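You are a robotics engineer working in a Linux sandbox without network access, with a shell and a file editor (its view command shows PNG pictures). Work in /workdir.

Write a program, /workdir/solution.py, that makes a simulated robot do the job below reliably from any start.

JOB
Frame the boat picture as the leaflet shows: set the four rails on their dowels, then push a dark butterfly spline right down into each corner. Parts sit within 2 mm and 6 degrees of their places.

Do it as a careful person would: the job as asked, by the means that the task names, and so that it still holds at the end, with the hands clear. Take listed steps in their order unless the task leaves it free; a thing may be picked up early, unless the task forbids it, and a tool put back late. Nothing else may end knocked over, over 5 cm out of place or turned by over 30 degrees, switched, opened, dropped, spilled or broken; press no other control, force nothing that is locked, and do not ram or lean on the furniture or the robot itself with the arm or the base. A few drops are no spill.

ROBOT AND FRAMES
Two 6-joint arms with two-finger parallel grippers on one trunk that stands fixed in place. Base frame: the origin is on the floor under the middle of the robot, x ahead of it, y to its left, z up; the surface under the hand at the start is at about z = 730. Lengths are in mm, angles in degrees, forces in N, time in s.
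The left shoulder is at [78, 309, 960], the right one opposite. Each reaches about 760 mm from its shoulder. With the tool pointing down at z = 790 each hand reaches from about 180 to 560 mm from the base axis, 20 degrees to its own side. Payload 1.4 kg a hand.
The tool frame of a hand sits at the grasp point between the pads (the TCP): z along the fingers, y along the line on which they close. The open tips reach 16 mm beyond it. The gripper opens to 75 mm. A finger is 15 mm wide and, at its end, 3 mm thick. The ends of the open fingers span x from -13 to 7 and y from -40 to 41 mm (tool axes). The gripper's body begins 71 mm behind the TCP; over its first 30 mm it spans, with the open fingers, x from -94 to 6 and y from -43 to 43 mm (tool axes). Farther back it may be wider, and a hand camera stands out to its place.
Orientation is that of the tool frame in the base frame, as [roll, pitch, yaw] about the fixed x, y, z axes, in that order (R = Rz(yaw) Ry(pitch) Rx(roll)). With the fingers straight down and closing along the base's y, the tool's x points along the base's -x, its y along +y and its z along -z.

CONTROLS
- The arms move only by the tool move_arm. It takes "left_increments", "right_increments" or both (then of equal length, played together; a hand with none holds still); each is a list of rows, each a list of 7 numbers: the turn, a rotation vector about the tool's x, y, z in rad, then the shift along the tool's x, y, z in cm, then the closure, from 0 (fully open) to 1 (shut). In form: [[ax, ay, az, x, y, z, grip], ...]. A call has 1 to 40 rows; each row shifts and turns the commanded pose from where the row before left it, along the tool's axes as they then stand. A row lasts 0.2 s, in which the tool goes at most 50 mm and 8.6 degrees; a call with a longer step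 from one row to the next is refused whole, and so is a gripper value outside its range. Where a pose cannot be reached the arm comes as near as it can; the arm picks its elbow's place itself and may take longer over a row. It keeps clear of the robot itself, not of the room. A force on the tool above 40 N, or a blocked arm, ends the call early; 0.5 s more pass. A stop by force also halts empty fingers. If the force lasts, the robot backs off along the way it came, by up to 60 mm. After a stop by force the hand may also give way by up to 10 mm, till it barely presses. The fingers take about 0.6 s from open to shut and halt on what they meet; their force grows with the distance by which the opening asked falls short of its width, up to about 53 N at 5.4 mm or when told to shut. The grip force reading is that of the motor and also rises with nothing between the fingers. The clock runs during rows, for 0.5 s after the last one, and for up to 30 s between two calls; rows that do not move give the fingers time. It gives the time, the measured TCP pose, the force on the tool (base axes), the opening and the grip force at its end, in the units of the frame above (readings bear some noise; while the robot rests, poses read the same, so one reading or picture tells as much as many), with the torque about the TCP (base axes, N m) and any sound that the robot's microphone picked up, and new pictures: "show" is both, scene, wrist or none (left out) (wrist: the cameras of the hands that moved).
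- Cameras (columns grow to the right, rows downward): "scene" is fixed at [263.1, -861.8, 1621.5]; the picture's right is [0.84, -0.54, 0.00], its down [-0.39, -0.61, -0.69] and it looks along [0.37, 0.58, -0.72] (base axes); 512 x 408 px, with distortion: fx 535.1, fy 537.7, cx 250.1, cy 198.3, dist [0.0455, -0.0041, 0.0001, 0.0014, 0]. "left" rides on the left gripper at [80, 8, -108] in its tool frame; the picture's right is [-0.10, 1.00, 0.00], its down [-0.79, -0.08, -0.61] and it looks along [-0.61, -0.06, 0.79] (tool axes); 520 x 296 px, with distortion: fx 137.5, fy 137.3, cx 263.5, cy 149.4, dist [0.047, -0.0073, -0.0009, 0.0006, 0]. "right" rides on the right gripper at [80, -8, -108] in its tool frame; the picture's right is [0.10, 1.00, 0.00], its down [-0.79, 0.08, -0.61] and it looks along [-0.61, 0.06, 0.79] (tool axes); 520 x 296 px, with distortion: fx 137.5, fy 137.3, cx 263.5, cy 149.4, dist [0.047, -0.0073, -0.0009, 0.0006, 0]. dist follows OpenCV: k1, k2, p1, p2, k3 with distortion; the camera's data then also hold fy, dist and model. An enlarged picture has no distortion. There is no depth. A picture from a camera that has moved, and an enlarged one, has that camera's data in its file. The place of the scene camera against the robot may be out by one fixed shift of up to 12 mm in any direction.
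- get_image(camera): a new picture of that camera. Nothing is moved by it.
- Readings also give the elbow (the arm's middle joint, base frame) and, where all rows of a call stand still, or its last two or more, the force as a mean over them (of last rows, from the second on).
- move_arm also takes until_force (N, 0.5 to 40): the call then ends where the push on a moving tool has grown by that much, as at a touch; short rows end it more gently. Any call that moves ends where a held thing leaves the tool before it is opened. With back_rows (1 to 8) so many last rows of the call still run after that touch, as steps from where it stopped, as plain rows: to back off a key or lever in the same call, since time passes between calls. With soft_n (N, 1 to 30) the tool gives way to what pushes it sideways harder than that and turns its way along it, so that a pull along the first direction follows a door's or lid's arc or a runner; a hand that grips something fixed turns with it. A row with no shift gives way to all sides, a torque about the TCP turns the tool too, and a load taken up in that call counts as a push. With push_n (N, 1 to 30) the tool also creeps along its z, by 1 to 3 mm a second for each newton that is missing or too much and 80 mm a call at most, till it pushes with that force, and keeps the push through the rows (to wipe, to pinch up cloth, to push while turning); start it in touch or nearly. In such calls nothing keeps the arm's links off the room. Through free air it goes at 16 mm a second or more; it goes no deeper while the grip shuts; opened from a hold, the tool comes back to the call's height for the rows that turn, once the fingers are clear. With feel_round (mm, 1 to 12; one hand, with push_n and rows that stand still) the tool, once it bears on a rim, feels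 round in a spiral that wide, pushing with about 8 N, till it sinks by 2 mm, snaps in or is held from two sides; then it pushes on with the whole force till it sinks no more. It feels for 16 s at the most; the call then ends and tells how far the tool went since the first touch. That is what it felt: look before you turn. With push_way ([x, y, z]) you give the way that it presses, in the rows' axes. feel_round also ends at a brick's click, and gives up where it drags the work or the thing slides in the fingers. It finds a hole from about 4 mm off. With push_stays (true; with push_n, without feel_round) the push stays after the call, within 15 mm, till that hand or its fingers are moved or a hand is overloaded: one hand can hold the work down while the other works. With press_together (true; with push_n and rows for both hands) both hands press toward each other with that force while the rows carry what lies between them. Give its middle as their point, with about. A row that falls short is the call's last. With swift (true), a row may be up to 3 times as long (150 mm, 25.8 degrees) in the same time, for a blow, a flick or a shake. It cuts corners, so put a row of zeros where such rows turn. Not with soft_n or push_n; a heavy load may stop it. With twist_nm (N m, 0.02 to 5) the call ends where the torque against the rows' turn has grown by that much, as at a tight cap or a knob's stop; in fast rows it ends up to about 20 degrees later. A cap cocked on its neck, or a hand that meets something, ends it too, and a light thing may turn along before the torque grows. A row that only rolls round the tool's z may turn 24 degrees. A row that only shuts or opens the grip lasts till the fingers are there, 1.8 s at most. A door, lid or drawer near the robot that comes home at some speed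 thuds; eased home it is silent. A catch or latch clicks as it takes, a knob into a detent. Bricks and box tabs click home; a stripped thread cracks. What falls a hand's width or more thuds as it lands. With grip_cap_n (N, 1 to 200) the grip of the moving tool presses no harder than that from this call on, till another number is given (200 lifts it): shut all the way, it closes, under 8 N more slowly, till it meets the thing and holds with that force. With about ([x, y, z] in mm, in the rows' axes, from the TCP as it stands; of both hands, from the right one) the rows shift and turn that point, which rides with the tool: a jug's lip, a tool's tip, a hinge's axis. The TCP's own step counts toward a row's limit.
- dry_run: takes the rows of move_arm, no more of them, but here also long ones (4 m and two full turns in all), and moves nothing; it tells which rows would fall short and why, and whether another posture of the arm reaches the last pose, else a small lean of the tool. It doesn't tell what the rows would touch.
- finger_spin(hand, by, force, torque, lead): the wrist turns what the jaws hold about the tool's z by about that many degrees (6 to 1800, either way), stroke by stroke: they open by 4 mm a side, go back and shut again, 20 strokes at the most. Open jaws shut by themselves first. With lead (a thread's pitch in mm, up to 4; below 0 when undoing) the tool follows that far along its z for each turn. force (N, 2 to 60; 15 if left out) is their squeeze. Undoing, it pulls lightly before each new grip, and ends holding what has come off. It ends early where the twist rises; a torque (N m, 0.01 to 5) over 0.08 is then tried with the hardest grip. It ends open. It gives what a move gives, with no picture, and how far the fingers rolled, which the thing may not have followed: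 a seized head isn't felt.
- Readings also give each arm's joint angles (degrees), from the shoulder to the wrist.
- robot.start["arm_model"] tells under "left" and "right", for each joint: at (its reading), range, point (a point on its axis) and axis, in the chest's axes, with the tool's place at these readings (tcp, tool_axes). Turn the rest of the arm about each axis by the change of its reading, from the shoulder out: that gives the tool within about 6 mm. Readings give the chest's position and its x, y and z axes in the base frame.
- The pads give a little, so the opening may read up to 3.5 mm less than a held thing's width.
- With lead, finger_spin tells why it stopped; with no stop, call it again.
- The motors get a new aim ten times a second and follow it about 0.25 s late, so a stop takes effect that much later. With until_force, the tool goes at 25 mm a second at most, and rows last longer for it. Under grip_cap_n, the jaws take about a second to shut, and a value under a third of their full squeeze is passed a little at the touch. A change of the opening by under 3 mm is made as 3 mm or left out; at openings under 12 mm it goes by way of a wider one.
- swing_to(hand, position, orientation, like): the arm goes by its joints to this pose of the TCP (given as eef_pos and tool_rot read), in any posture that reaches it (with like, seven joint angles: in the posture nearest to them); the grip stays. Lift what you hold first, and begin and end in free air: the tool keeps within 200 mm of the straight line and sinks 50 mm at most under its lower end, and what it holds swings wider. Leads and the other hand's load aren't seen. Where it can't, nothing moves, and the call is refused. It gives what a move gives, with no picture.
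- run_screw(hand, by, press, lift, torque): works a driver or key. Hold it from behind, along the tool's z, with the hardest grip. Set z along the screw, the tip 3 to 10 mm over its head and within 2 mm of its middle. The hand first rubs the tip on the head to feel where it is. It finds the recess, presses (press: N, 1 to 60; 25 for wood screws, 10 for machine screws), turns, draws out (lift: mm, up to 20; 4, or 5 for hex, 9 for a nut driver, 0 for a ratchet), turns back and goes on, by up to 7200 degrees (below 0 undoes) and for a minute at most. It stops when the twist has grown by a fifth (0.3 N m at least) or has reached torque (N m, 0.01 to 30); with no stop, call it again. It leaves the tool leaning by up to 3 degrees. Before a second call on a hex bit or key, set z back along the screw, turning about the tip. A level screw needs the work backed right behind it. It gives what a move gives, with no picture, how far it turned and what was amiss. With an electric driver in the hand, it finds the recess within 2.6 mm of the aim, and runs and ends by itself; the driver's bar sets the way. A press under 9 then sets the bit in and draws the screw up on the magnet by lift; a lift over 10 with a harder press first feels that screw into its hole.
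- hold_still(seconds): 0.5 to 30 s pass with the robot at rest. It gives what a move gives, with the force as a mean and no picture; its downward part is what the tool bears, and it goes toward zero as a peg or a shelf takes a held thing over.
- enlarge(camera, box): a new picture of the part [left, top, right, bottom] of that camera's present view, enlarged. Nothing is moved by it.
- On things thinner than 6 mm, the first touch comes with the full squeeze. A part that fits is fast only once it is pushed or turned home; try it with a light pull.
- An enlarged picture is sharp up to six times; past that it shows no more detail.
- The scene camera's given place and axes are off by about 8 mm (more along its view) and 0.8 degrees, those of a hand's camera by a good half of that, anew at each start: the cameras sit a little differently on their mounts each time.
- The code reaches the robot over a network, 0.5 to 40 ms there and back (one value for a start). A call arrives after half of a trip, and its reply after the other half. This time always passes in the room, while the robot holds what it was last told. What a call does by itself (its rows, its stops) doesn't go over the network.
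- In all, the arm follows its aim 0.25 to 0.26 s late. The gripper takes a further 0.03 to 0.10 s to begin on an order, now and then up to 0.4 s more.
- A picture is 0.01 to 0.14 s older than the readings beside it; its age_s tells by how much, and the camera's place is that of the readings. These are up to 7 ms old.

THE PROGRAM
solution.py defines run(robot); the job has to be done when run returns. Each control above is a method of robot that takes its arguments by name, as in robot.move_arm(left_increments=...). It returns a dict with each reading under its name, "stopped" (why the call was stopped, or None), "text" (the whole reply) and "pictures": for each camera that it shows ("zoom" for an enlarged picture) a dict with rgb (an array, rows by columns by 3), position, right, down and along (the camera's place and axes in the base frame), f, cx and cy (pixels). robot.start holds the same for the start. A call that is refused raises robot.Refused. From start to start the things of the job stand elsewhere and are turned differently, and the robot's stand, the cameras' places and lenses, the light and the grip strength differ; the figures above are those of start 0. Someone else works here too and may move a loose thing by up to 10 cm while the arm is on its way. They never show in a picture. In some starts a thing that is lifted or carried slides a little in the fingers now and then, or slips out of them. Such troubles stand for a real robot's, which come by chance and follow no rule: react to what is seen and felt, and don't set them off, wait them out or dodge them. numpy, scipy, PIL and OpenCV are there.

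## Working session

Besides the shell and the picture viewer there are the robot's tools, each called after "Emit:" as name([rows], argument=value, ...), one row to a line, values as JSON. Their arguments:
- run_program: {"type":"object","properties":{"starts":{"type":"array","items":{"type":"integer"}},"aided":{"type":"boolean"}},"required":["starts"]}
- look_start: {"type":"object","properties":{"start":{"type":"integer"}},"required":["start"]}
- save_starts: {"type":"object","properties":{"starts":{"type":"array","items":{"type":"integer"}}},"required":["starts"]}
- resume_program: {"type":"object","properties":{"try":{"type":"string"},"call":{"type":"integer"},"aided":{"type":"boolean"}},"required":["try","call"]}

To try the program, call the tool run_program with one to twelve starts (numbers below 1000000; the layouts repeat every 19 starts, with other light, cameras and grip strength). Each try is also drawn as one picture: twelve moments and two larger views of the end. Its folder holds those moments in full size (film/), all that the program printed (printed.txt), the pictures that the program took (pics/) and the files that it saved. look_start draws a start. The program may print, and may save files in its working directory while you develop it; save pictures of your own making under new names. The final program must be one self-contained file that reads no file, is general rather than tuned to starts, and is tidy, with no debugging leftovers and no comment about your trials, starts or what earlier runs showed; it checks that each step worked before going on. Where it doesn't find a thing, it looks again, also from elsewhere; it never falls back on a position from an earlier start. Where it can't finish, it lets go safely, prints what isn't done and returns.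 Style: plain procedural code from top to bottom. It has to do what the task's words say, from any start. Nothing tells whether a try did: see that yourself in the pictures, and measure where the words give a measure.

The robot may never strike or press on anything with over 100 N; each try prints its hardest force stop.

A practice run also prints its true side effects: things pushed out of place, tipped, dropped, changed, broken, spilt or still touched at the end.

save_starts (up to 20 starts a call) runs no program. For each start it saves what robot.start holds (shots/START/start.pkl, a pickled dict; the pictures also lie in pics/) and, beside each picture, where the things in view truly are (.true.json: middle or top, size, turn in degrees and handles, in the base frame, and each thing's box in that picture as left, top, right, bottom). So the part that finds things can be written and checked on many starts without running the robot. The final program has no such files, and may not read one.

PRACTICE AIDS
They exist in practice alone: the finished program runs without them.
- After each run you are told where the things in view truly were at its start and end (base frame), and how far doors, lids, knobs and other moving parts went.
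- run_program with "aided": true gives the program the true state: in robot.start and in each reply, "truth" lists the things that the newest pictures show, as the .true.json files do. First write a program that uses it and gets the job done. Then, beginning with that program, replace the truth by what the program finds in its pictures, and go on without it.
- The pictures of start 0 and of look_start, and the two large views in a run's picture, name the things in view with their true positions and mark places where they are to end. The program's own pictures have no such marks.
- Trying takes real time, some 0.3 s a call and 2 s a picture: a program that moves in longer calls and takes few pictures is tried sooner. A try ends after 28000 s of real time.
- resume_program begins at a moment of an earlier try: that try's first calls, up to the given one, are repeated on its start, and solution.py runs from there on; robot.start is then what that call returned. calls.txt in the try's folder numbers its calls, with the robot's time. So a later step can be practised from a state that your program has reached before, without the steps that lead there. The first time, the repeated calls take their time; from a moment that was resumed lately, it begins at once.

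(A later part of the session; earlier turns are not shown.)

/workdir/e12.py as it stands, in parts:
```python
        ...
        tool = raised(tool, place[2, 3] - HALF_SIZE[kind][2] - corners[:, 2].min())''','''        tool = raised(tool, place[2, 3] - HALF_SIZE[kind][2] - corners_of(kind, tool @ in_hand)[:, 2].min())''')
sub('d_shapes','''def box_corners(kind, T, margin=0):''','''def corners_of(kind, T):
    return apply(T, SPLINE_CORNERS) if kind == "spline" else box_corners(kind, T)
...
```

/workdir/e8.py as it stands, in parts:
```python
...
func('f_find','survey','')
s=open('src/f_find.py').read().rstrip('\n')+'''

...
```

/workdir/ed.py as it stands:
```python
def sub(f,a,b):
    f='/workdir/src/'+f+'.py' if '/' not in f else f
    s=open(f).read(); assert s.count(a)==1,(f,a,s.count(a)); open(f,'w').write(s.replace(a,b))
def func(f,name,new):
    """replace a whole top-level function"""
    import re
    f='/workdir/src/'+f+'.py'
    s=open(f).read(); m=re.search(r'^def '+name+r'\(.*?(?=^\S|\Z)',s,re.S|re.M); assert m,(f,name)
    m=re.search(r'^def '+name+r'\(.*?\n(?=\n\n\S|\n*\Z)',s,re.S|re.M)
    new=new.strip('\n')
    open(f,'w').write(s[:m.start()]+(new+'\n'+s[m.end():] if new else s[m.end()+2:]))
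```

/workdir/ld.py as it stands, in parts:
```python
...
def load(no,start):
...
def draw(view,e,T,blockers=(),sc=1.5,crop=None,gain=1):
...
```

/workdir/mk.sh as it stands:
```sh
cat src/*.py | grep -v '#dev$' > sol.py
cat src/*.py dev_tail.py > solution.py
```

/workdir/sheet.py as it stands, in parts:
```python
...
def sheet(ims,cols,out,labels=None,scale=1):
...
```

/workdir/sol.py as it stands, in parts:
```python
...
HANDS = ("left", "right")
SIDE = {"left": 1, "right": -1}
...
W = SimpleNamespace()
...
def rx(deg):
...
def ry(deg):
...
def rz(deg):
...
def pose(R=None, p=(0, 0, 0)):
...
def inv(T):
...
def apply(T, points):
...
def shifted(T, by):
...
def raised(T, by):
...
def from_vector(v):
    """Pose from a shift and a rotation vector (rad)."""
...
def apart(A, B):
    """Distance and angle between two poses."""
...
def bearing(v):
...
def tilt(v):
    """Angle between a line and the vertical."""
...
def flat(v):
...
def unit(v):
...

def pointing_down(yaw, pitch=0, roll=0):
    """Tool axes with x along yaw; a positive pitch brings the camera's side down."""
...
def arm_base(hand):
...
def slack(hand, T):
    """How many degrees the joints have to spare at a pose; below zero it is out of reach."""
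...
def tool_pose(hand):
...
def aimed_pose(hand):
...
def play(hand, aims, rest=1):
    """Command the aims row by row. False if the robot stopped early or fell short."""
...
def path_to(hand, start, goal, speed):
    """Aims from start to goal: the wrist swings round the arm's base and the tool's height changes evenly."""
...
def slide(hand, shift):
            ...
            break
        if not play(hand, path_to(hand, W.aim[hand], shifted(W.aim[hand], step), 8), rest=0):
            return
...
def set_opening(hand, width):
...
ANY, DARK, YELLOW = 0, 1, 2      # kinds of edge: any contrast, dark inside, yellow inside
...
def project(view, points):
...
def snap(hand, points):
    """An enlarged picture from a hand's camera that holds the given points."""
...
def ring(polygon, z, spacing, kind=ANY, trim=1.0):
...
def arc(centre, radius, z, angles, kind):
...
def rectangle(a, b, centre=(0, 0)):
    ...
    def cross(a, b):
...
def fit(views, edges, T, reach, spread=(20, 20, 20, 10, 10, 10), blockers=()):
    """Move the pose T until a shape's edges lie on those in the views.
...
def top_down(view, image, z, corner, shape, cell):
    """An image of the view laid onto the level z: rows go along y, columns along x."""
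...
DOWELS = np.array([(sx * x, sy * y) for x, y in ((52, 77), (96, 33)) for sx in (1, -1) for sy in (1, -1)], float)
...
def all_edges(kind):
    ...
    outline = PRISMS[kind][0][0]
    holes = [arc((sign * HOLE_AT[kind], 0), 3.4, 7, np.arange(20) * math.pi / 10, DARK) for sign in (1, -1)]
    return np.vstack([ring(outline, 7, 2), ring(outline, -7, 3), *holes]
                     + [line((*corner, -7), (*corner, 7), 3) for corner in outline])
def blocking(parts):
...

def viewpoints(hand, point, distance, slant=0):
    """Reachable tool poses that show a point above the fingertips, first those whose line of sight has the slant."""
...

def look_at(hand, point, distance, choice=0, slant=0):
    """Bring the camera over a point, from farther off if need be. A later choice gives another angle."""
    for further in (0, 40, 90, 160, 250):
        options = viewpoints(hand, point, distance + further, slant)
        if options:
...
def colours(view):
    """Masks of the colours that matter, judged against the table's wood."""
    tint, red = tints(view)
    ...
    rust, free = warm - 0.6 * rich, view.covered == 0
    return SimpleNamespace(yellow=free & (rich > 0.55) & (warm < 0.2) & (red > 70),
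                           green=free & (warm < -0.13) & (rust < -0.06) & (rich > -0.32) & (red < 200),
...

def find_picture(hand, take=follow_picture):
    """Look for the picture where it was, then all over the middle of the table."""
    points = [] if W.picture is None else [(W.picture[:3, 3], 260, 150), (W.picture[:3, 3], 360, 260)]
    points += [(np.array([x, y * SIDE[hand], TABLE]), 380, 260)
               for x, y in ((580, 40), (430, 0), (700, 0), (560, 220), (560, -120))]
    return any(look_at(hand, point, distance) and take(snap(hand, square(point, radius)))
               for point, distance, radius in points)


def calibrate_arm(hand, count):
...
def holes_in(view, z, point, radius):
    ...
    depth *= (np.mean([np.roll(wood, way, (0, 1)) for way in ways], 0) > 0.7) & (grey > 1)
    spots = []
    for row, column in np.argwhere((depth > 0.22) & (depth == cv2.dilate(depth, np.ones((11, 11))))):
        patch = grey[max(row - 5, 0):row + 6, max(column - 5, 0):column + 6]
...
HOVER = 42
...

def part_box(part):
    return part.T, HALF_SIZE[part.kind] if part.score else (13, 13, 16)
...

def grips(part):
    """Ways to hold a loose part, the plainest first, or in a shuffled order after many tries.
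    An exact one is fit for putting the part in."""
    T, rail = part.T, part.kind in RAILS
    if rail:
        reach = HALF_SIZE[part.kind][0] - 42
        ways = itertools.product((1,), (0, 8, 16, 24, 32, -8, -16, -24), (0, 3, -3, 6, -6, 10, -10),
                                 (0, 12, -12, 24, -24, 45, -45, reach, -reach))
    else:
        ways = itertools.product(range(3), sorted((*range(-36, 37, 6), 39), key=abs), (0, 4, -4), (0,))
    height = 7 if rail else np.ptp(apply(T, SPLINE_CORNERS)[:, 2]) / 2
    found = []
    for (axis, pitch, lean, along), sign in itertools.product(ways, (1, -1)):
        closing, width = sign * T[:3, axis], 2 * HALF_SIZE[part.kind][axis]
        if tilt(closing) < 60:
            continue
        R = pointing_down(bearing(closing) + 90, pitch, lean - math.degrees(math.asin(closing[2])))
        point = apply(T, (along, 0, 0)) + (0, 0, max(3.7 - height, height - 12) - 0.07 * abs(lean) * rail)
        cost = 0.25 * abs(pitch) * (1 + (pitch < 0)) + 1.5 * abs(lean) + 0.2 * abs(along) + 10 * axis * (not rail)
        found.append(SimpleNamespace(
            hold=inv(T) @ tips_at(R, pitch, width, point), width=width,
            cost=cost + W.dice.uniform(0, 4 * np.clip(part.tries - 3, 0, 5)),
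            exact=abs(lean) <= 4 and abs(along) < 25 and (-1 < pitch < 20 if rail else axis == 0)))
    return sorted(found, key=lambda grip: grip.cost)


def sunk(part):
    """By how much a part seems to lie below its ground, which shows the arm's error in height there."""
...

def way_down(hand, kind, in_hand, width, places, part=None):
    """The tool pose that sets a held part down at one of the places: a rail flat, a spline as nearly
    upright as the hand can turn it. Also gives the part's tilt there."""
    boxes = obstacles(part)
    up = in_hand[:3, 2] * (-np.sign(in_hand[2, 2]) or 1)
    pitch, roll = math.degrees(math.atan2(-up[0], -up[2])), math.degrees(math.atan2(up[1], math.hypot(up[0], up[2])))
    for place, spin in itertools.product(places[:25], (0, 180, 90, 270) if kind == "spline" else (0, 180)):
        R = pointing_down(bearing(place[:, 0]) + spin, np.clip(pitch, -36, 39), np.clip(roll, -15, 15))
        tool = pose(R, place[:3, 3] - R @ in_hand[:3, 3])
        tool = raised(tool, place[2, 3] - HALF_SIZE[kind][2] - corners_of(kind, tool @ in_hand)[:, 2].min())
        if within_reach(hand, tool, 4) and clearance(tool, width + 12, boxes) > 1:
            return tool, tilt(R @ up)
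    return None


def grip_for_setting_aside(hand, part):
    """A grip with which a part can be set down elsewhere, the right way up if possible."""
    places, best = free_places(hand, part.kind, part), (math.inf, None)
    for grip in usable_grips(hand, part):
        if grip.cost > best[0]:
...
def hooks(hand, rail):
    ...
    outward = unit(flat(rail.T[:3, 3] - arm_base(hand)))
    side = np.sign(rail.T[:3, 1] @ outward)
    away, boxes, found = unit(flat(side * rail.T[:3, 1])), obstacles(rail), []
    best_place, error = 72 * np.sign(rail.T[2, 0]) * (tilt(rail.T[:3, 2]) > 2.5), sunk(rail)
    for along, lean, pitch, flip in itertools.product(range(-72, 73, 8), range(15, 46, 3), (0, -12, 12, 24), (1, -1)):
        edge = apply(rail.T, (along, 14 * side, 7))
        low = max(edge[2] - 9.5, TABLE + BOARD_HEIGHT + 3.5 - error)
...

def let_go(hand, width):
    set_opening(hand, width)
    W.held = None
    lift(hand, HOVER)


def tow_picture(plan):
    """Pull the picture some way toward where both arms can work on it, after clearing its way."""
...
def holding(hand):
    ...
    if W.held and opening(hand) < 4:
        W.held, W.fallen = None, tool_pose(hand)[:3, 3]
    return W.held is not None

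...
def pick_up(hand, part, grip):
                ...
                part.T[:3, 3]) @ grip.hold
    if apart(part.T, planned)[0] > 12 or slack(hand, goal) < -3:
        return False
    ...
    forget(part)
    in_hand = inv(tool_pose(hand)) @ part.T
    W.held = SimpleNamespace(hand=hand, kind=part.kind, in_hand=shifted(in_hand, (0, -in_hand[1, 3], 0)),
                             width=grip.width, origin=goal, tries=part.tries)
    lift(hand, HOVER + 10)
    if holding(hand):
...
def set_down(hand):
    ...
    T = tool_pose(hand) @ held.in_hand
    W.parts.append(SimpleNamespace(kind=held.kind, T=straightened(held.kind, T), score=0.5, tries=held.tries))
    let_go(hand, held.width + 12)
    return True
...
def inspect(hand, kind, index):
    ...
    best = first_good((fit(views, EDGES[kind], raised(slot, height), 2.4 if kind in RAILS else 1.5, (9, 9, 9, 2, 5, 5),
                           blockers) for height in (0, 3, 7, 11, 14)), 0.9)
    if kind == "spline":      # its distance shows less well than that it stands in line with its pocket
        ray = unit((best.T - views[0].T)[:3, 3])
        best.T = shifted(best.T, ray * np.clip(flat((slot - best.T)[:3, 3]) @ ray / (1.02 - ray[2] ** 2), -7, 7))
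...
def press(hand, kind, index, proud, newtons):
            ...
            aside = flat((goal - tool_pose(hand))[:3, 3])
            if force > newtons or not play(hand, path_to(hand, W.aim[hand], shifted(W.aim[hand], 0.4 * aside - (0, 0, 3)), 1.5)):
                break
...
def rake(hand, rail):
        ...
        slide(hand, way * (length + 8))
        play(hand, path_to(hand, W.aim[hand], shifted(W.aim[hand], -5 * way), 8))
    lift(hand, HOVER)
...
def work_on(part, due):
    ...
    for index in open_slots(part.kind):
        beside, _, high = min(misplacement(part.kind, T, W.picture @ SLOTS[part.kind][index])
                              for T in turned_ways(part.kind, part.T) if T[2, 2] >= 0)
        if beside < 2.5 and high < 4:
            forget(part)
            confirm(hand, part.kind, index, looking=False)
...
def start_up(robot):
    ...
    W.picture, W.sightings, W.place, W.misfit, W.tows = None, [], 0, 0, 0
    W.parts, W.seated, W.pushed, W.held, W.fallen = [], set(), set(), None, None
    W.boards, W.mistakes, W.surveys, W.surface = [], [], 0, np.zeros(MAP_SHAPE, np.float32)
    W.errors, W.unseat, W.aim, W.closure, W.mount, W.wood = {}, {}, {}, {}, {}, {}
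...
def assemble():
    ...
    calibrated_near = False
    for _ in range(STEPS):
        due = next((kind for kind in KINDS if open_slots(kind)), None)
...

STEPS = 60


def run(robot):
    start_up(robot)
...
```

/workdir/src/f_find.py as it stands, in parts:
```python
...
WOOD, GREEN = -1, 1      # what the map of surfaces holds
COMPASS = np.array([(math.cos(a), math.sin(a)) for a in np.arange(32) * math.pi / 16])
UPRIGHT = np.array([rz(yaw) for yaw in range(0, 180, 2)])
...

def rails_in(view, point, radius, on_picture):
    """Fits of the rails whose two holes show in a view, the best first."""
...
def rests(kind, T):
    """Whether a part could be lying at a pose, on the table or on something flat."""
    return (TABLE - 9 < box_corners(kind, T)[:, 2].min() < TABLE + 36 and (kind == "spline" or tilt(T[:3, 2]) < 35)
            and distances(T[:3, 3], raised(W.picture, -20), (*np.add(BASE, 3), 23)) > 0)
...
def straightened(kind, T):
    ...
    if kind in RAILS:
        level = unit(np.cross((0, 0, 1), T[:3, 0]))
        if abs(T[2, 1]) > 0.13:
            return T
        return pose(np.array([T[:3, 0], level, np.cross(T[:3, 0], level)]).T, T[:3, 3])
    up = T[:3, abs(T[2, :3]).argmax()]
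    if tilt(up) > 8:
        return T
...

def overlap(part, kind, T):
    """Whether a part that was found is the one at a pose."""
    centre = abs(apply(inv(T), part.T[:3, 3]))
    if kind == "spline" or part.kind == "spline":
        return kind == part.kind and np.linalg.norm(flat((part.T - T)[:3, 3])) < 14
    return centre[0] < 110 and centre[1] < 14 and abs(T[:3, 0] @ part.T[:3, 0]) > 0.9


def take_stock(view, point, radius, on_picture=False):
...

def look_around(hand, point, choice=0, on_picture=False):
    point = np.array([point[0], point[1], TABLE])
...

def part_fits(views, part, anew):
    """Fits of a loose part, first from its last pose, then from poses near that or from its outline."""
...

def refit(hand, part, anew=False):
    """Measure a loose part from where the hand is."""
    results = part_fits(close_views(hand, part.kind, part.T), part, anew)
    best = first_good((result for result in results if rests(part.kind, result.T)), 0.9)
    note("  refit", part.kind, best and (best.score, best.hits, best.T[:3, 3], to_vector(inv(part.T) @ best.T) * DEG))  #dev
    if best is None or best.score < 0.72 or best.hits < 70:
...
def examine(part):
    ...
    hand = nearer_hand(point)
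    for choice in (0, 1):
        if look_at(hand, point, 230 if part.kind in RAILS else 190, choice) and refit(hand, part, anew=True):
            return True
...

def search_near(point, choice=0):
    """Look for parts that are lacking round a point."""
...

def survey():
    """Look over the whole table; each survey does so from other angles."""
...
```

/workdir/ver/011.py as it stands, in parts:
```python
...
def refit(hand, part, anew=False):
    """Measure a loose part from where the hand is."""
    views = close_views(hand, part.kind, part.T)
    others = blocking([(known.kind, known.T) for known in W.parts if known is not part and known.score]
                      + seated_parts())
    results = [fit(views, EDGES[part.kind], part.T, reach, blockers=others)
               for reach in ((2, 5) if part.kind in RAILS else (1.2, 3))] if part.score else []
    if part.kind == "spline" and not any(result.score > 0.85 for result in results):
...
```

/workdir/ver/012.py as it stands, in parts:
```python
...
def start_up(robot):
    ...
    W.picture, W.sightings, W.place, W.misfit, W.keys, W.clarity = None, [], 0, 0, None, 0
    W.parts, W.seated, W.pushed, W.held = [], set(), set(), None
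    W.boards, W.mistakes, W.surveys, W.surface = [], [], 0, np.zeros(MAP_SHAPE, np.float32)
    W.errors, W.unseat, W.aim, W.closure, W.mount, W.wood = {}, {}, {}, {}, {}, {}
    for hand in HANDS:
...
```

```bash
cd /workdir; cp -r src /tmp/src018; cat > e13.py <<'E'
from ed import *
# ---- yellow
sub('e_look','''    """Masks of the colours that matter, judged against the table's wood."""''','''    """Masks of the colours that matter, judged against the table's wood. Yellow is graded, as glare pales it."""''')
sub('e_look','yellow=free & (rich > 0.55) & (warm < 0.2) & (red > 70),','yellow=(free & (warm < 0.2) & (red > 70)) * np.clip((rich - 0.15) / 0.4, 0, 1),')
func('e_look','find_picture','''
def find_picture(hand, take=follow_picture):
    """Look for the picture where it was, then all over the middle of the table, then again from other angles."""
    points = [] if W.picture is None else [(W.picture[:3, 3], 260, 150), (W.picture[:3, 3], 360, 260)]
    points += [(np.array([x, y * SIDE[hand], TABLE]), 380, 260)
               for x, y in ((580, 40), (430, 0), (700, 0), (560, 220), (560, -120))]
    return any(look_at(hand, point, distance, choice) and take(snap(hand, square(point, radius)))
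               for choice in (0, 2) for point, distance, radius in points)
''')
# ---- slanted looks
func('e_look','viewpoints','''
def viewpoints(hand, point, distance, slant=0, heading=None):
    """Reachable tool poses that show a point above the fingertips, first those whose line of sight has
    the slant and, if one is given, the heading, which counts from straight away from the arm."""
    outward = bearing(point - arm_base(hand))
    found = []
    for turn, pitch, roll in itertools.product(range(-90, 91, 30), range(-30, 41, 10), range(-30, 31, 10)):
        R = pointing_down(outward + 180 + turn, pitch, roll)
        ray = R @ unit((-0.33, 0, 1))
        T = pose(R, point - distance * ray - R @ W.mount[hand][:3, 3])
        if (T[2, 3] > TABLE + 70 and STAND_FRONT + 80 < T[0, 3] < FAR_LIMIT
                and T[1, 3] * SIDE[hand] > -170 and slack(hand, T) > 2):
            astray = 0 if heading is None else abs(bearing(rz(-outward - heading) @ ray))
            found.append((abs(tilt(ray) - slant) + 0.4 * astray + 0.08 * abs(turn) + 0.25 * abs(roll) + 0.1 * abs(pitch), T))
    return [T for _, T in sorted(found, key=lambda entry: entry[0])]
''')
sub('e_look','def look_at(hand, point, distance, choice=0, slant=0):','def look_at(hand, point, distance, choice=0, slant=0, heading=None):')
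sub('e_look','options = viewpoints(hand, point, distance + further, slant)','options = viewpoints(hand, point, distance + further, slant, heading)')
func('f_find','look_around','''
def look_around(hand, point, way=0, on_picture=False):
    point = np.array([point[0], point[1], TABLE])
    if look_at(hand, point, *WAYS_TO_LOOK[way % len(WAYS_TO_LOOK)]):
        take_stock(snap(hand, square(point, 190)), point, 260, on_picture)
''')
sub('f_find','''COMPASS = np''','''# Distance, choice, slant and heading of a look; only a slanting one shows the holes of a rail that lies on its side.
WAYS_TO_LOOK = [(340, 0), (340, 1), (250, 0, 45, 0), (250, 0, 45, 60), (250, 0, 45, -60), (340, 2), (340, 3), (280, 1, 45)]
COMPASS = np''')
func('f_find','search_near','''
def search_near(point, way=0):
    """Look for parts that are lacking round a point."""
    if lacking():
        look_around(nearer_hand(point), point, way, on_picture=True)
        examine_patches()
''')
s=open('src/f_find.py').read();i=s.index('def survey():');open('src/f_find.py','w').write(s[:i]+s[i:].replace('choice','way'))
sub('z_run','''            for choice in (0, 1):
                search_near(point, choice)''','''            for way in range(5):
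                search_near(point, way)''')
# ---- rails any way up
sub('d_shapes','''    holes = [arc((sign * HOLE_AT[kind], 0), 3.4, 7, np.arange(20) * math.pi / 10, DARK) for sign in (1, -1)]
    return np.vstack([ring(outline, 7, 2), ring(outline, -7, 3), *holes]''','''    holes = np.vstack([arc((sign * HOLE_AT[kind], 0), 3.4, 7, np.arange(20) * math.pi / 10, DARK) for sign in (1, -1)])
    return np.vstack([ring(outline, 7, 2), ring(outline, -7, 3), holes, holes * (-1, 1, -1, -1, 1, -1, 1)]''')
func('f_find','rails_in','''
def rail_fits(view, kind, middle, yaw, rolls):
    """The best fit of a rail whose holes lie on either side of a point, either way round and at any of the rolls."""
    turns = [rz(yaw + turn) @ rx(roll) for turn in (0, 180) for roll in rolls]
    return [fit([view], EDGES[kind], pose(R, middle - 7 * R[:, 2]), 4.5)
            for R in turns if R[:, 2] @ unit(view.T[:3, 3] - middle) > 0.25]


def rails_in(view, point, radius, on_picture):
    """Fits of the rails whose two holes show in a view, the best first."""
    found, eye = [], view.T[:3, 3]
    dowels = apply(W.picture, np.c_[DOWELS, np.full(8, 10)])
    for (a, b), kind in itertools.product(itertools.combinations(holes_in(view, TABLE + 20, point, radius), 2), RAILS):
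        at_dowels = all(np.linalg.norm(dowels - hole, axis=1).min() < 15 for hole in (a, b))
        middle = eye + ((a + b) / 2 - eye) * 2 * HOLE_AT[kind] / np.linalg.norm(a - b)
        if (at_dowels and not on_picture or not TABLE - 5 < middle[2] < TABLE + 57
                or beyond_base(nearer_hand(middle), middle) > 700):
            continue
        results = rail_fits(view, kind, middle, bearing(a - b), (0,))
        for rolls, least in (((-14, 14), 0.45), ((-90, -65, -35, 35, 65, 90), 0 if kind in lacking() else 1)):
            if least < max([result.score for result in results], default=0.01) < 0.85:
                results += rail_fits(view, kind, middle, bearing(a - b), rolls)
        best = max(results, key=lambda result: result.score, default=None)
        if best is None:
            continue
        holes = project(view, apply(best.T, [(sign * HOLE_AT[kind], 0, 7) for sign in (1, -1)]))
        off = np.linalg.norm(holes[:, None] - project(view, np.array([a, b])), axis=2).min(1).max()
        note("    rail?", kind, best.score, best.hits, best.T[:3, 3], tilt(best.T[:3, 2])) if best.score > 0.65 else None  #dev
        if (best.score > 0.73 + 0.12 * at_dowels and best.hits > 150 and rests(kind, best.T)
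                and off < 2.5 * view.f / np.linalg.norm(middle - eye)):
            found.append(SimpleNamespace(kind=kind, T=best.T, score=best.score, tries=0))
    return sorted(found, key=lambda part: -part.score)
''')
sub('f_find','(kind == "spline" or tilt(T[:3, 2]) < 35)','(kind == "spline" or tilt(T[:3, 0]) > 55)')
func('f_find','overlap','''
def overlap(part, kind, T):
    """Whether a part that was found is the one at a pose."""
    along, across, _ = abs(rz(-bearing(T[:, 0])) @ (part.T - T)[:3, 3])
    if kind == "spline" or part.kind == "spline":
        return kind == part.kind and math.hypot(along, across) < 14
    return along < 110 and across < 14 and abs(T[:3, 0] @ part.T[:3, 0]) > 0.9
''')
sub('f_find','''def refit(hand''','''def right_way_round(views, kind, result, blockers):
    """A part's fit or, if it is better, that of a rail turned end for end; only the mitres tell these apart."""
    if kind in RAILS:
        turned = fit(views, EDGES[kind], result.T @ pose(rz(180)), 2.4, blockers=blockers)
        return turned if turned.score > result.score + 0.03 else result
    return result


def refit(hand''')
func('f_find','part_fits','''
def part_fits(views, part, anew, others):
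    """Fits of a loose part, first from its last pose, then from poses near that or from its outline."""
    if part.kind in RAILS:
        for along, across in itertools.product((0, 4, -4), (0, 3, -3, 6, -6)):
            shift = rz(bearing(part.T[:, 0])) @ (along, across, 0)
            yield fit(views, EDGES[part.kind], shifted(part.T, shift), 3.5, blockers=others)
        return
    for reach in (1.2, 3) if part.score else ():
        yield fit(views, EDGES[part.kind], part.T, reach, blockers=others)
    for turns in [(UPRIGHT, 2), (ANY_WAY_UP, 8)] if anew else [(part.T[None, :3, :3], 1)]:
        yield from spline_fits(views[0], part.T[:3, 3], *turns, others)
''')
sub('f_find','''    results = part_fits(close_views(hand, part.kind, part.T), part, anew)
    best = first_good((result for result in results if rests(part.kind, result.T)), 0.9)
''','''    views = close_views(hand, part.kind, part.T)
    others = blocking([(known.kind, known.T) for known in W.parts if known is not part and known.score] + seated_parts())
    best = first_good((result for result in part_fits(views, part, anew, others) if rests(part.kind, result.T)), 0.9)
    best = best and right_way_round(views, part.kind, best, others)
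''')
sub('f_find','''        level = unit(np.cross((0, 0, 1), T[:3, 0]))
        if abs(T[2, 1]) > 0.13:
            return T
''','''        level = unit(np.cross((0, 0, 1), T[:3, 0]))
        if tilt(T[:3, 2]) < 45 and T[2, 2] < 0 or tilt(T[:3, 2]) > 45 and T[:3, 0] @ W.fallen_along < 0:
            T = T @ pose(ry(180))
        if abs(T[2, 1]) > 0.13:
            return T
''')
E
python e13.py; grep -n "def straightened" -A 16 src/f_find.py
```

```text
122:def straightened(kind, T):
123-    """A loose part's pose without the small tilts that come from the fit alone."""
124-    if kind in RAILS:
125-        level = unit(np.cross((0, 0, 1), T[:3, 0]))
126-        if tilt(T[:3, 2]) < 45 and T[2, 2] < 0 or tilt(T[:3, 2]) > 45 and T[:3, 0] @ W.fallen_along < 0:
127-            T = T @ pose(ry(180))
128-        if abs(T[2, 1]) > 0.13:
129-            return T
130-        return pose(np.array([T[:3, 0], level, np.cross(T[:3, 0], level)]).T, T[:3, 3])
131-    up = T[:3, abs(T[2, :3]).argmax()]
132-    if tilt(up) > 8:
133-        return T
134-    return pose(from_vector([0, 0, 0, *np.cross(up * np.sign(up[2]), (0, 0, 1))])[:3, :3] @ T[:3, :3], T[:3, 3])
135-
136-
137-def seated_parts():
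138-    return [(kind, W.picture @ SLOTS[kind][index]) for kind, index in W.seated]
```

```bash
cd /workdir; cat > e14.py <<'E'
from ed import *
sub('f_find','''        if tilt(T[:3, 2]) < 45 and T[2, 2] < 0 or tilt(T[:3, 2]) > 45 and T[:3, 0] @ W.fallen_along < 0:
            T = T @ pose(ry(180))
''','')
sub('f_find','''            found.append(SimpleNamespace(kind=kind, T=best.T, score=best.score, tries=0))
''','''            # Top and bottom look alike; a rail that fell on its side has rolled rather than swapped ends.
            swapped = tilt(best.T[:3, 2]) > 45 and best.T[:3, 0] @ W.fallen_along < 0
            found.append(SimpleNamespace(kind=kind, T=best.T @ pose(ry(180 * swapped)), score=best.score, tries=0))
''')
sub('f_find','''"""The best fit of a rail whose holes''','''"""Fits of a rail whose holes''')
sub('f_find','either way round and at any of the rolls','either way round and at each of the rolls')
sub('z_run','''    W.parts, W.seated, W.pushed, W.held, W.fallen = [], set(), set(), None, None
''','''    W.parts, W.seated, W.pushed, W.held = [], set(), set(), None
    W.fallen, W.fallen_along = None, np.zeros(3)
''')
func('g_plan','grips','''
def grips(part):
    """Ways to hold a loose part, the plainest first; after many tries, also more askew and in a shuffled order.
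    An exact one is fit for putting the part in."""
    T, rail = part.T, part.kind in RAILS
    if rail:
        reach = HALF_SIZE[part.kind][0] - 42
        leans = (0, 3, -3, 6, -6, 10, -10) + (20, -20, 32, -32) * (part.tries > 4)
        ways = itertools.product((1, 2), (0, 8, 16, 24, 32, -8, -16, -24), leans, (0, 12, -12, 24, -24, 45, -45, reach, -reach))
    else:
        ways = itertools.product(range(3), sorted((*range(-36, 37, 6), 39), key=abs), (0, 4, -4), (0,))
    found = []
    for (axis, pitch, lean, along), sign in itertools.product(ways, (1, -1)):
        closing, width = sign * T[:3, axis], 2 * HALF_SIZE[part.kind][axis]
        slope = math.degrees(math.asin(np.clip(closing[2], -1, 1)))
        if abs(slope) > (46 if rail else 30) or abs(lean) > 10 and abs(lean - slope) > abs(slope):
            continue
        height = HALF_SIZE[part.kind][3 - axis] if rail else np.ptp(apply(T, SPLINE_CORNERS)[:, 2]) / 2
        R = pointing_down(bearing(closing) + 90, pitch, lean - slope)
        point = apply(T, (along, 0, 0)) + (0, 0, max(3.7 - height, height - 12) - 0.07 * abs(lean) * rail)
        cost = 0.25 * abs(pitch) * (1 + (pitch < 0)) + 1.5 * abs(lean) + 0.2 * abs(along) + 10 * (axis - rail)
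        found.append(SimpleNamespace(
            hold=inv(T) @ tips_at(R, pitch, width, point), axis=axis, width=width,
            cost=cost + W.dice.uniform(0, 4 * np.clip(part.tries - 3, 0, 5)),
            exact=abs(lean) <= 4 and abs(along) < 25 and axis == rail and (not rail or -1 < pitch < 20)))
    return sorted(found, key=lambda grip: grip.cost)
''')
func('g_plan','way_down','''
def way_down(hand, kind, in_hand, width, places, part=None):
    """The tool pose that sets a held part down at one of the places, as nearly the right way up as the hand
    can turn it, so that it tips the rest of the way. Also gives the part's tilt there."""
    boxes, up = obstacles(part), in_hand[:3, 2]
    if kind in RAILS:
        pitch, most_roll, spins = -math.atan(in_hand[2, 0] / in_hand[0, 0]), 40, (0, 180)
    else:
        up = up * (-np.sign(up[2]) or 1)
        pitch, most_roll, spins = math.atan2(-up[0], -up[2]), 15, (0, 180, 90, 270)
    pitch, roll = np.degrees([pitch, math.atan2(up[1], math.hypot(up[0], up[2]))])
    for place, spin in itertools.product(places[:25], spins):
        R = pointing_down(bearing(place[:, 0]) + spin, np.clip(pitch, -36, 39), np.clip(roll, -most_roll, most_roll))
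        tool = pose(R, place[:3, 3] - R @ in_hand[:3, 3])
        tool = raised(tool, place[2, 3] - HALF_SIZE[kind][2] - corners_of(kind, tool @ in_hand)[:, 2].min())
        if within_reach(hand, tool, 4) and clearance(tool, width + 12, boxes) > 1:
            return tool, tilt(R @ up)
    return None
''')
sub('g_plan','''    side = np.sign(rail.T[:3, 1] @ outward)
    away, boxes, found = unit(flat(side * rail.T[:3, 1])), obstacles(rail), []
''','''    across = unit(np.cross((0, 0, 1), rail.T[:3, 0]))
    away, boxes, found = across * np.sign(across @ outward), obstacles(rail), []
    corner = max(rectangle(14, 7), key=lambda corner: (away + (0, 0, 1)) @ rail.T[:3, 1:3] @ corner)
''')
sub('g_plan','edge = apply(rail.T, (along, 14 * side, 7))','edge = apply(rail.T, (along, *corner))')
sub('g_plan','''def part_box(part):''','''def part_box(part):''')
func('h_do','let_go','''
def let_go(hand, width):
    """Open the fingers and draw them up along their pads, so as not to lift what leans on them."""
    set_opening(hand, width)
    W.held, closing = None, aimed_pose(hand)[:3, 1]
    push(hand, HOVER * unit((0, 0, 1) - closing[2] * closing))
''')
func('b_arm','lift','''
def push(hand, shift, speed=8, rest=1):
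    """Shift the aim, whatever the tool meets."""
    return play(hand, path_to(hand, W.aim[hand], shifted(W.aim[hand], shift), speed), rest)


def lift(hand, by, speed=8):
    return push(hand, (0, 0, by), speed)
''')
sub('b_arm','if not play(hand, path_to(hand, W.aim[hand], shifted(W.aim[hand], step), 8), rest=0):','if not push(hand, step, rest=0):')
sub('h_do','not play(hand, path_to(hand, W.aim[hand], shifted(W.aim[hand], 0.4 * aside - (0, 0, 3)), 1.5)):','not push(hand, 0.4 * aside - (0, 0, 3), 1.5):')
sub('h_do','play(hand, path_to(hand, W.aim[hand], shifted(W.aim[hand], -5 * way), 8))','push(hand, -5 * way)')
sub('h_do','''        W.held, W.fallen = None, tool_pose(hand)[:3, 3]
''','''        T = tool_pose(hand) @ W.held.in_hand
        W.held, W.fallen, W.fallen_along = None, T[:3, 3], T[:3, 0]
''')
sub('h_do','''    if apart(part.T, planned)[0] > 12 or slack(hand, goal) < -3:''','''    distance, angle = apart(part.T, planned)
    if distance > 12 or angle > 40 or slack(hand, goal) < -3:''')
sub('h_do','''    in_hand = inv(tool_pose(hand)) @ part.T
    W.held = SimpleNamespace(hand=hand, kind=part.kind, in_hand=shifted(in_hand, (0, -in_hand[1, 3], 0)),
                             width=grip.width, origin=goal, tries=part.tries)
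''','''    in_hand = inv(tool_pose(hand)) @ part.T
    in_hand = pose(lined_up(in_hand[:3, :3], grip.axis, (0, 1, 0)), in_hand[:3, 3] * (1, 0, 1))
    W.held = SimpleNamespace(hand=hand, kind=part.kind, in_hand=in_hand, width=grip.width, origin=goal, tries=part.tries)
''')
sub('a_head','''def pointing_down(''','''def lined_up(R, axis, way):
    """Axes turned a little, so that one of them lies along a way."""
    return cv2.Rodrigues(np.cross(R[:, axis], way) * np.sign(R[:, axis] @ way))[0] @ R


def pointing_down(''')
sub('f_find','''    up = T[:3, abs(T[2, :3]).argmax()]
    if tilt(up) > 8:
        return T
    return pose(from_vector([0, 0, 0, *np.cross(up * np.sign(up[2]), (0, 0, 1))])[:3, :3] @ T[:3, :3], T[:3, 3])
''','''    axis = abs(T[2, :3]).argmax()
    return T if tilt(T[:3, axis]) > 8 else pose(lined_up(T[:3, :3], axis, (0, 0, 1)), T[:3, 3])
''')
sub('h_do','''    W.parts.append(SimpleNamespace(kind=held.kind, T=straightened(held.kind, T), score=0.5, tries=held.tries))
''','''    if held.kind in RAILS and tilt(T[:3, 2]) > 30:
        W.fallen = T[:3, 3]
    else:
        W.parts.append(SimpleNamespace(kind=held.kind, T=straightened(held.kind, T), score=0.5, tries=held.tries))
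''')
sub('h_do','''        beside, _, high = min(misplacement(part.kind, T, W.picture @ SLOTS[part.kind][index])
                              for T in turned_ways(part.kind, part.T) if T[2, 2] >= 0)
        if beside < 2.5 and high < 4:
''','''        offs = [misplacement(part.kind, T, W.picture @ SLOTS[part.kind][index]) for T in turned_ways(part.kind, part.T)]
        if any(beside < 2.5 and high < 4 for beside, _, high in offs):
''')
sub('h_do','''                           blockers) for height in (0, 3, 7, 11, 14)), 0.9)
''','''                           blockers) for height in (0, 3, 7, 11, 14)), 0.9)
    best = right_way_round(views, kind, best, blockers)
''')
sub('z_run','''

STEPS = 60
''','')
sub('z_run','range(STEPS)','range(70)')
E
python e14.py; sh mk.sh; cat > y2.py <<'E'
import pickle,time,sys
from state import get
S=get(18,68,320);W=S.W;np=S.np;W.fallen_along=np.array([0,1.,0])
L=pickle.load(open('runs/019_start68/log.pkl','rb'))
def view_of(L,c,hand):
    W.now=[l[2] for l in L[:c+1] if 't' in l[2]][-1]
    class R:
        start={'pictures':{hand:dict(rgb=np.zeros((296,520,3)),f=137,cx=260,cy=148)}};Refused=Exception;i=c
        def enlarge(s,**k): return L[c][2]
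    W.robot=R();return S.snap(hand,np.array([[400,300,730.],[300,400,730]]))
if __name__=='__main__':
  for c in (5,11,15,19):
    v=view_of(L,c,'left');t=time.time();p=np.array([338,425,730.])
    print(c,[h[:2].round() for h in S.holes_in(v,750,p,260)])
    for r in S.rails_in(v,p,260,True): print('  ',r.kind,r.score,r.T[:3,3],r.T[:3,0],r.T[:3,2])
    print(time.time()-t)
  L=pickle.load(open('runs/018_start68/log.pkl','rb'))
  for c in range(320,661):
    if L[c][0]=='enlarge' and L[c][1]['camera']=='left':
        v=view_of(L,c,'left');t=time.time();S.ECHO=False
        r=S.rails_in(v,p,260,True)
        print(c,round(time.time()-t,1),[(x.kind,round(x.score,2),x.T[:3,3].round().tolist(),round(S.tilt(x.T[:3,2]))) for x in r if x.kind=='long'],end='; ')
E
timeout 500 python y2.py
```

```text
5 [array([326., 375.]), array([323., 505.])]
0.28409695625305176
11 [array([326., 373.])]
0.03912711143493652
15 [array([529., 318.]), array([535., 355.]), array([544., 421.])]
15     rail? long 0.71 265 [538.4, 369.5, 741.7] 1.9
15     rail? short 0.91 297 [538.1, 387.2, 744.0] 0.9
   short 0.911042944785276 [538.1 387.2 744. ] [0.1 1.  0. ] [-0. -0.  1.]
0.1953432559967041
19 [array([537., 349.]), array([326., 376.]), array([327., 477.]), array([324., 514.])]
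19     rail? long 0.79 317 [339.0, 424.0, 744.3] 89.39
   long 0.7866004962779156 [339.  424.  744.3] [0. 1. 0.] [-1.  0.  0.]
0.2334294319152832
321 0.4 []; 323 0.0 []; 325 0.0 []; 327 0.0 []; 329 0.0 []; 331 0.0 []; 333 0.5 []; 335 0.2 [('long', 0.73, [542.0, 367.0, 736.0], 4)]; 337 0.0 []; 355 0.5 []; 361 0.0 []; 450 0.0 []; 452 0.0 []; 454 0.0 []; 456 0.3 []; 458 0.3 [('long', 0.77, [543.0, 403.0, 737.0], 11)]; 460 0.3 [('long', 0.77, [535.0, 367.0, 741.0], 3)]; 462 0.2 [('long', 0.75, [535.0, 368.0, 742.0], 1)]; 464 0.3 []; 470 0.0 []; 472 0.0 []; 474 0.2 []; 476 0.0 []; 478 0.5 []; 480 0.5 []; 482 0.5 [('long', 0.84, [541.0, 369.0, 737.0], 3)]; 484 0.3 []; 502 0.5 []; 508 0.0 []; 510 0.0 []; 512 0.0 []; 514 0.0 []; 516 0.5 []; 518 0.3 []; 520 0.3 [('long', 0.74, [536.0, 369.0, 745.0], 0)]; 522 0.0 []; 540 0.4 [('long', 0.75, [541.0, 408.0, 744.0], 6)]; 546 0.0 []; 548 0.0 []; 550 0.0 []; 552 0.0 []; 554 0.0 []; 556 0.5 []; 558 0.5 []; 560 0.4 [('long', 0.8, [541.0, 366.0, 735.0], 4)]; 578 0.5 [('long', 0.75, [537.0, 367.0, 745.0], 7)]; 584 0.0 []; 586 0.0 []; 588 0.0 []; 590 0.0 []; 592 0.4 []; 594 0.5 []; 596 0.4 []; 598 0.0 []; 616 0.5 []; 622 0.0 []; 624 0.0 []; 626 0.0 []; 628 0.0 []; 630 0.3 []; 632 0.5 []; 634 0.4 [('long', 0.77, [544.0, 368.0, 737.0], 3), ('long', 0.73, [547.0, 403.0, 738.0], 3)]; 636 0.0 []; 654 0.4 []; 660 0.0 []; 
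```

```bash
cd /workdir; cat > y3.py <<'E'
from y2 import *
import cv2
from sheet import sheet
ims=[]
for c in (5,11,19):
    v=view_of(L,c,'left');p=np.array([338,425,730.]);radius=130;z=750
    corner, shape = np.array(p[:2]) - radius, (2 * radius, 2 * radius)
    grey = np.log(v.rgb.astype(np.float32).mean(2) + 10) * (v.covered == 0)
    grey = cv2.GaussianBlur(S.top_down(v, grey, z, corner, shape, 1), (0, 0), 1.2)
    wood = S.top_down(v, S.colours(v).wood.astype(np.float32), z, corner, shape, 1)
    ways = np.round(7.5 * S.COMPASS[::4]).astype(int)
    depth = np.min([np.roll(grey, way, (0, 1)) for way in ways], 0) - grey
    w=np.mean([np.roll(wood, way, (0, 1)) for way in ways], 0)
    print(c,v.f,[(int(r+corner[1]),int(k+corner[0]),round(float(depth[r,k]),2),round(float(w[r,k]),2)) for r,k in np.argwhere((depth > 0.1) & (depth == cv2.dilate(depth, np.ones((11, 11)))))])
    ims+=[S.top_down(v,v.rgb[...,::-1].copy(),z,corner,shape,1),cv2.cvtColor((wood*255).astype(np.uint8),8),cv2.cvtColor(np.clip(depth*600,0,255).astype(np.uint8),8)]
sheet(ims,3,'v/a.png',None,1.5)
E
timeout 500 python y3.py
```

```text
5 176.9 [(309, 437, 0.38, 0.0), (335, 314, 0.13, 1.0), (339, 328, 0.13, 1.0), (375, 326, 0.64, 1.0), (475, 327, 0.22, 1.0), (504, 324, 0.25, 1.0)]
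11 176.9 [(305, 443, 0.27, 0.0), (330, 317, 0.19, 1.0), (359, 313, 0.12, 1.0), (373, 326, 0.5, 1.0), (464, 454, 0.12, 0.0), (474, 327, 0.21, 1.0), (506, 323, 0.18, 1.0)]
19 269.6 [(307, 437, 0.17, 0.0), (318, 377, 0.11, 0.79), (339, 327, 0.11, 1.0), (341, 212, 0.19, 0.25), (376, 326, 0.43, 1.0), (466, 451, 0.22, 0.0), (477, 328, 0.45, 1.0), (514, 324, 0.43, 1.0), (551, 212, 3.95, 0.62)]
```

View /workdir/v/a.png

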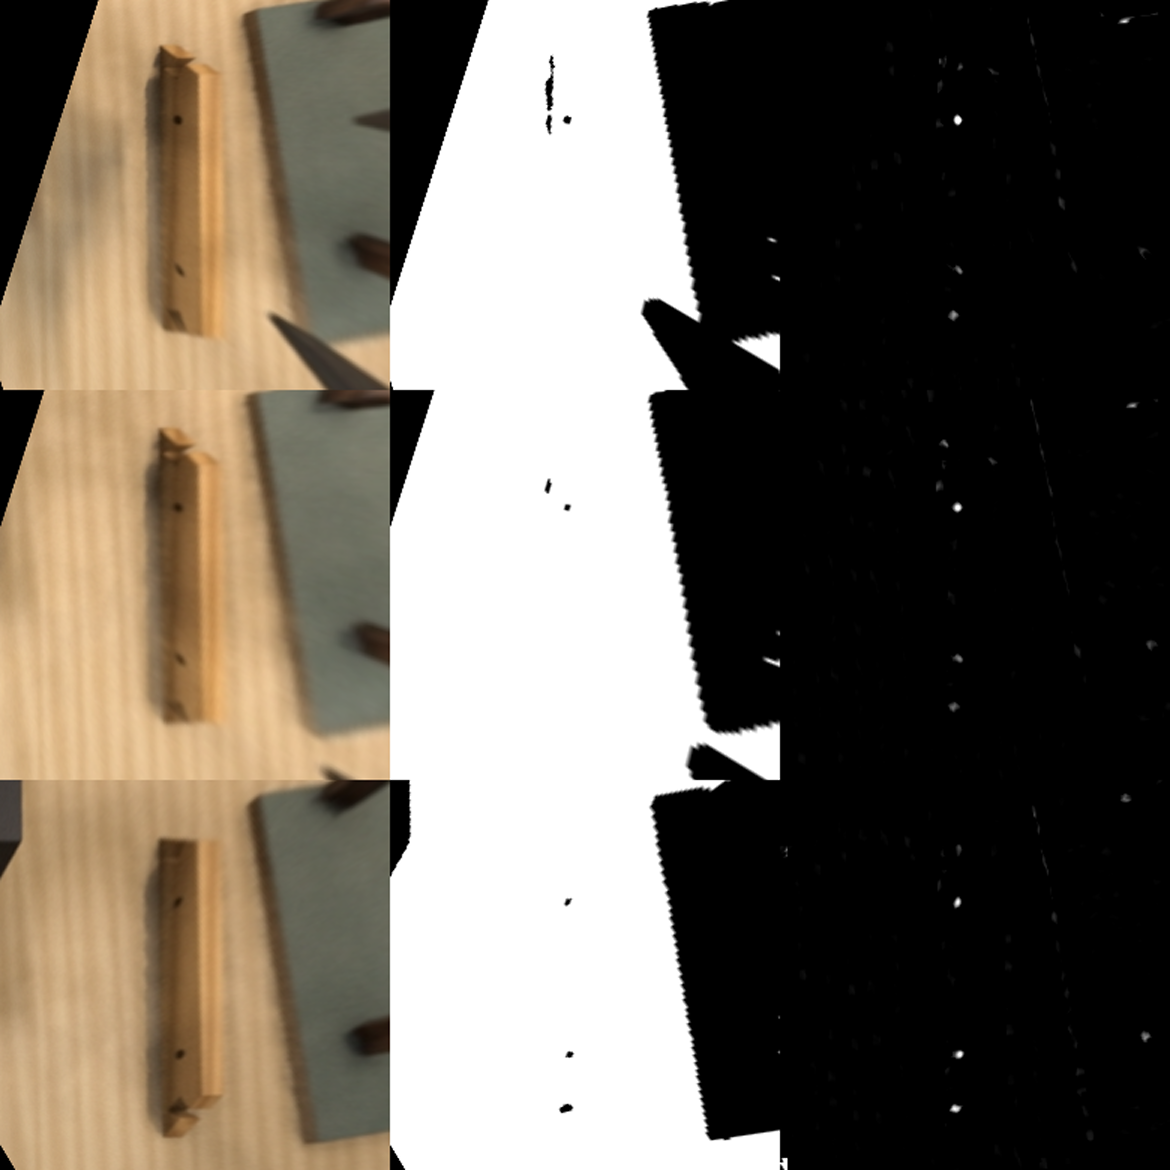

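```bash
cd /workdir; cat > e15.py <<'E'
from ed import *
sub('f_find','''    spots = []
    for row, column in np.argwhere((depth > 0.22) &''','''    spots, least = [], 0.22 * unit(view.T[:3, 3] - point)[2]
    for row, column in np.argwhere((depth > least) &''')
sub('f_find','''    if look_at(hand, point, *WAYS_TO_LOOK[way % len(WAYS_TO_LOOK)]):
        take_stock(snap(hand, square(point, 190)), point, 260, on_picture)''','''    distance, *angle = WAYS_TO_LOOK[way % len(WAYS_TO_LOOK)]
    if look_at(hand, point, distance, *angle):
        take_stock(snap(hand, square(point, 0.56 * distance)), point, 260, on_picture)''')
E
python e15.py; sh mk.sh; cat > y4.py <<'E'
from y2 import *
from sheet import sheet
import ld
p=np.array([338,425,730.]);ims=[]
for c in (5,11,19):
    v=view_of(L,c,'left')
    for r in S.rails_in(v,p,260,True): print('  ',r.kind,r.score,r.T[:3,3],r.T[:3,0],r.T[:3,2]);T=r.T
for c in (6,12,16,20):
    vs=[view_of(L,c+k,'left') for k in (0,1)]
    r=S.fit(vs,S.EDGES['long'],T,3.5);f=S.fit(vs,S.EDGES['long'],r.T@S.pose(S.rz(180)),2.4);print(c,r.score,r.hits,r.T[:3,3],r.T[:3,2],f.score)
    ims+=[ld.draw(v,S.EDGES['long'],r.T,sc=1.2) for v in vs]
sheet(ims[:2]+ims[4:],2,'v/a.png')
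E
timeout 500 python y4.py
cat > b2.py <<'E'
W.fallen_along = np.zeros(3)
holding('left')
assemble()
for hand in HANDS:
    stow(hand)
print(sorted(W.seated))
E
python res.py 18 68 319 b2.py
```

```text
5     rail? long 0.74 281 [338.8, 426.9, 744.5] 89.83
   long 0.741424802110818 [338.8 426.9 744.5] [0. 1. 0.] [-1.  0. -0.]
11     rail? long 0.81 325 [339.3, 425.9, 744.4] 89.81
   long 0.8064516129032258 [339.3 425.9 744.4] [0. 1. 0.] [-1.  0.  0.]
19     rail? short 0.96 248 [536.3, 383.9, 745.3] 1.97
19     rail? long 0.79 317 [339.0, 424.0, 744.3] 89.39
   short 0.9575289575289575 [536.3 383.9 745.3] [0.1 1.  0. ] [-0. -0.  1.]
   long 0.7866004962779156 [339.  424.  744.3] [0. 1. 0.] [-1.  0.  0.]
6 0.7829787234042553 368 [339.1 426.9 744.4] [-1.  0.  0.] 0.6316916488222698
12 0.8110236220472441 412 [339.5 425.8 744.5] [-1.  0.  0.] 0.6659751037344398
16 0.9406593406593406 428 [339.5 428.6 742.9] [-1.  0.  0.] 0.7767857142857143
20 0.841025641025641 492 [339.2 424.  744.4] [-1.  0.  0.] 0.7450980392156863
```

View /workdir/v/a.png

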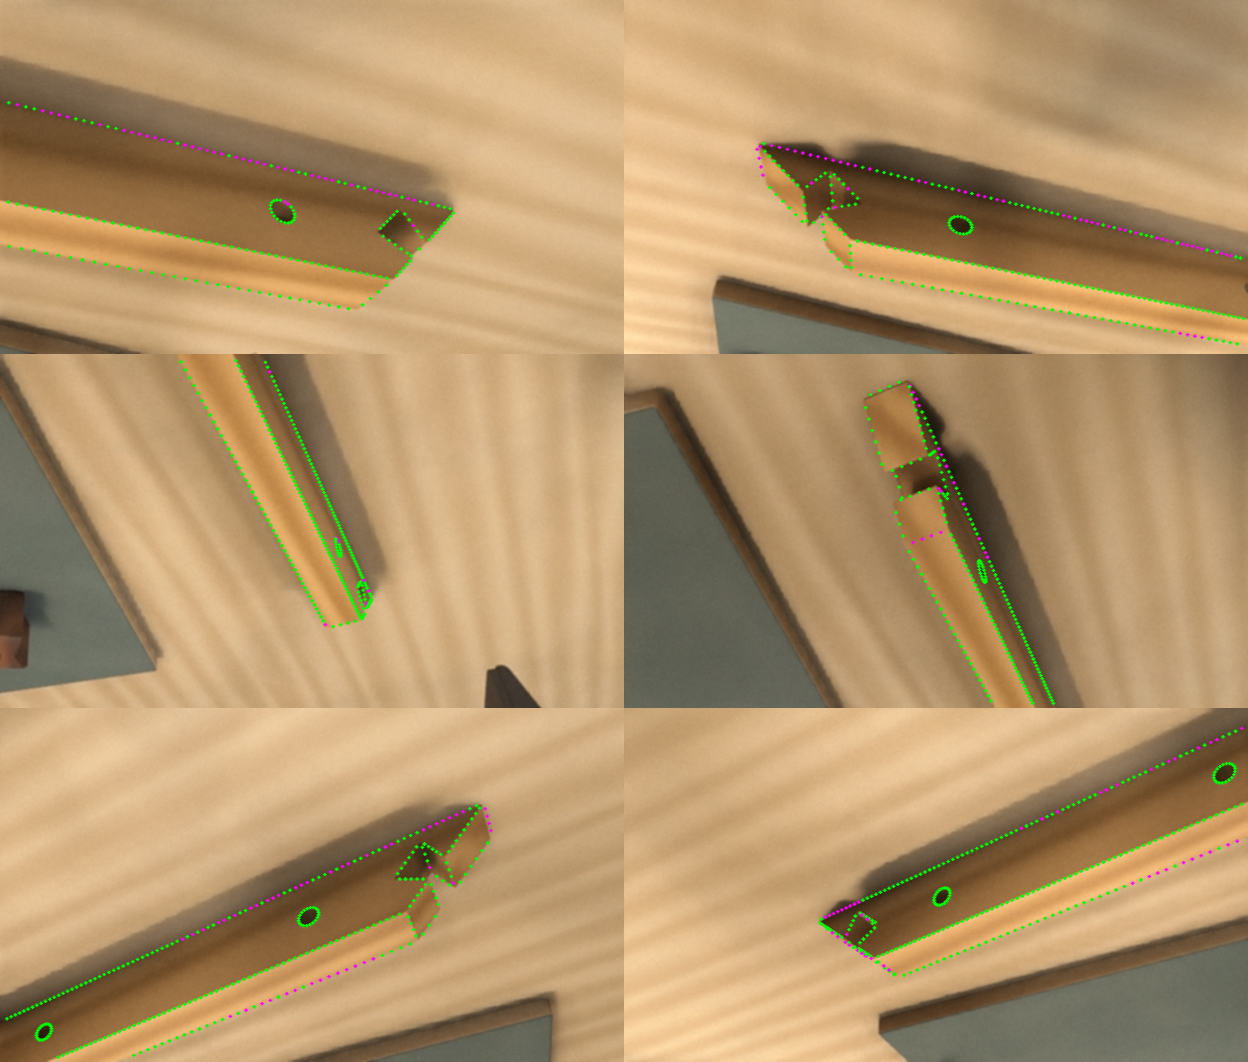

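```bash
cd /workdir; cat > e16.py <<'E'
from ed import *
sub('f_find','''        if (best.score > 0.73 + 0.12 * at_dowels and''','''        on_side = tilt(best.T[:3, 2]) > 45
        if (best.score > 0.73 + 0.12 * at_dowels - 0.07 * on_side and''')
sub('f_find','swapped = tilt(best.T[:3, 2]) > 45 and','swapped = on_side and')
E
python e16.py; cat > b2.py <<'E'
globals()['calibrate_arm'] = lambda *a: None
W.fallen_along = np.zeros(3)
holding('left')
assemble()
for hand in HANDS:
    stow(hand)
print(sorted(W.seated))
E
python res.py 18 68 319 b2.py; cp solution.py ver/020.py
```

```text
(no output)
```

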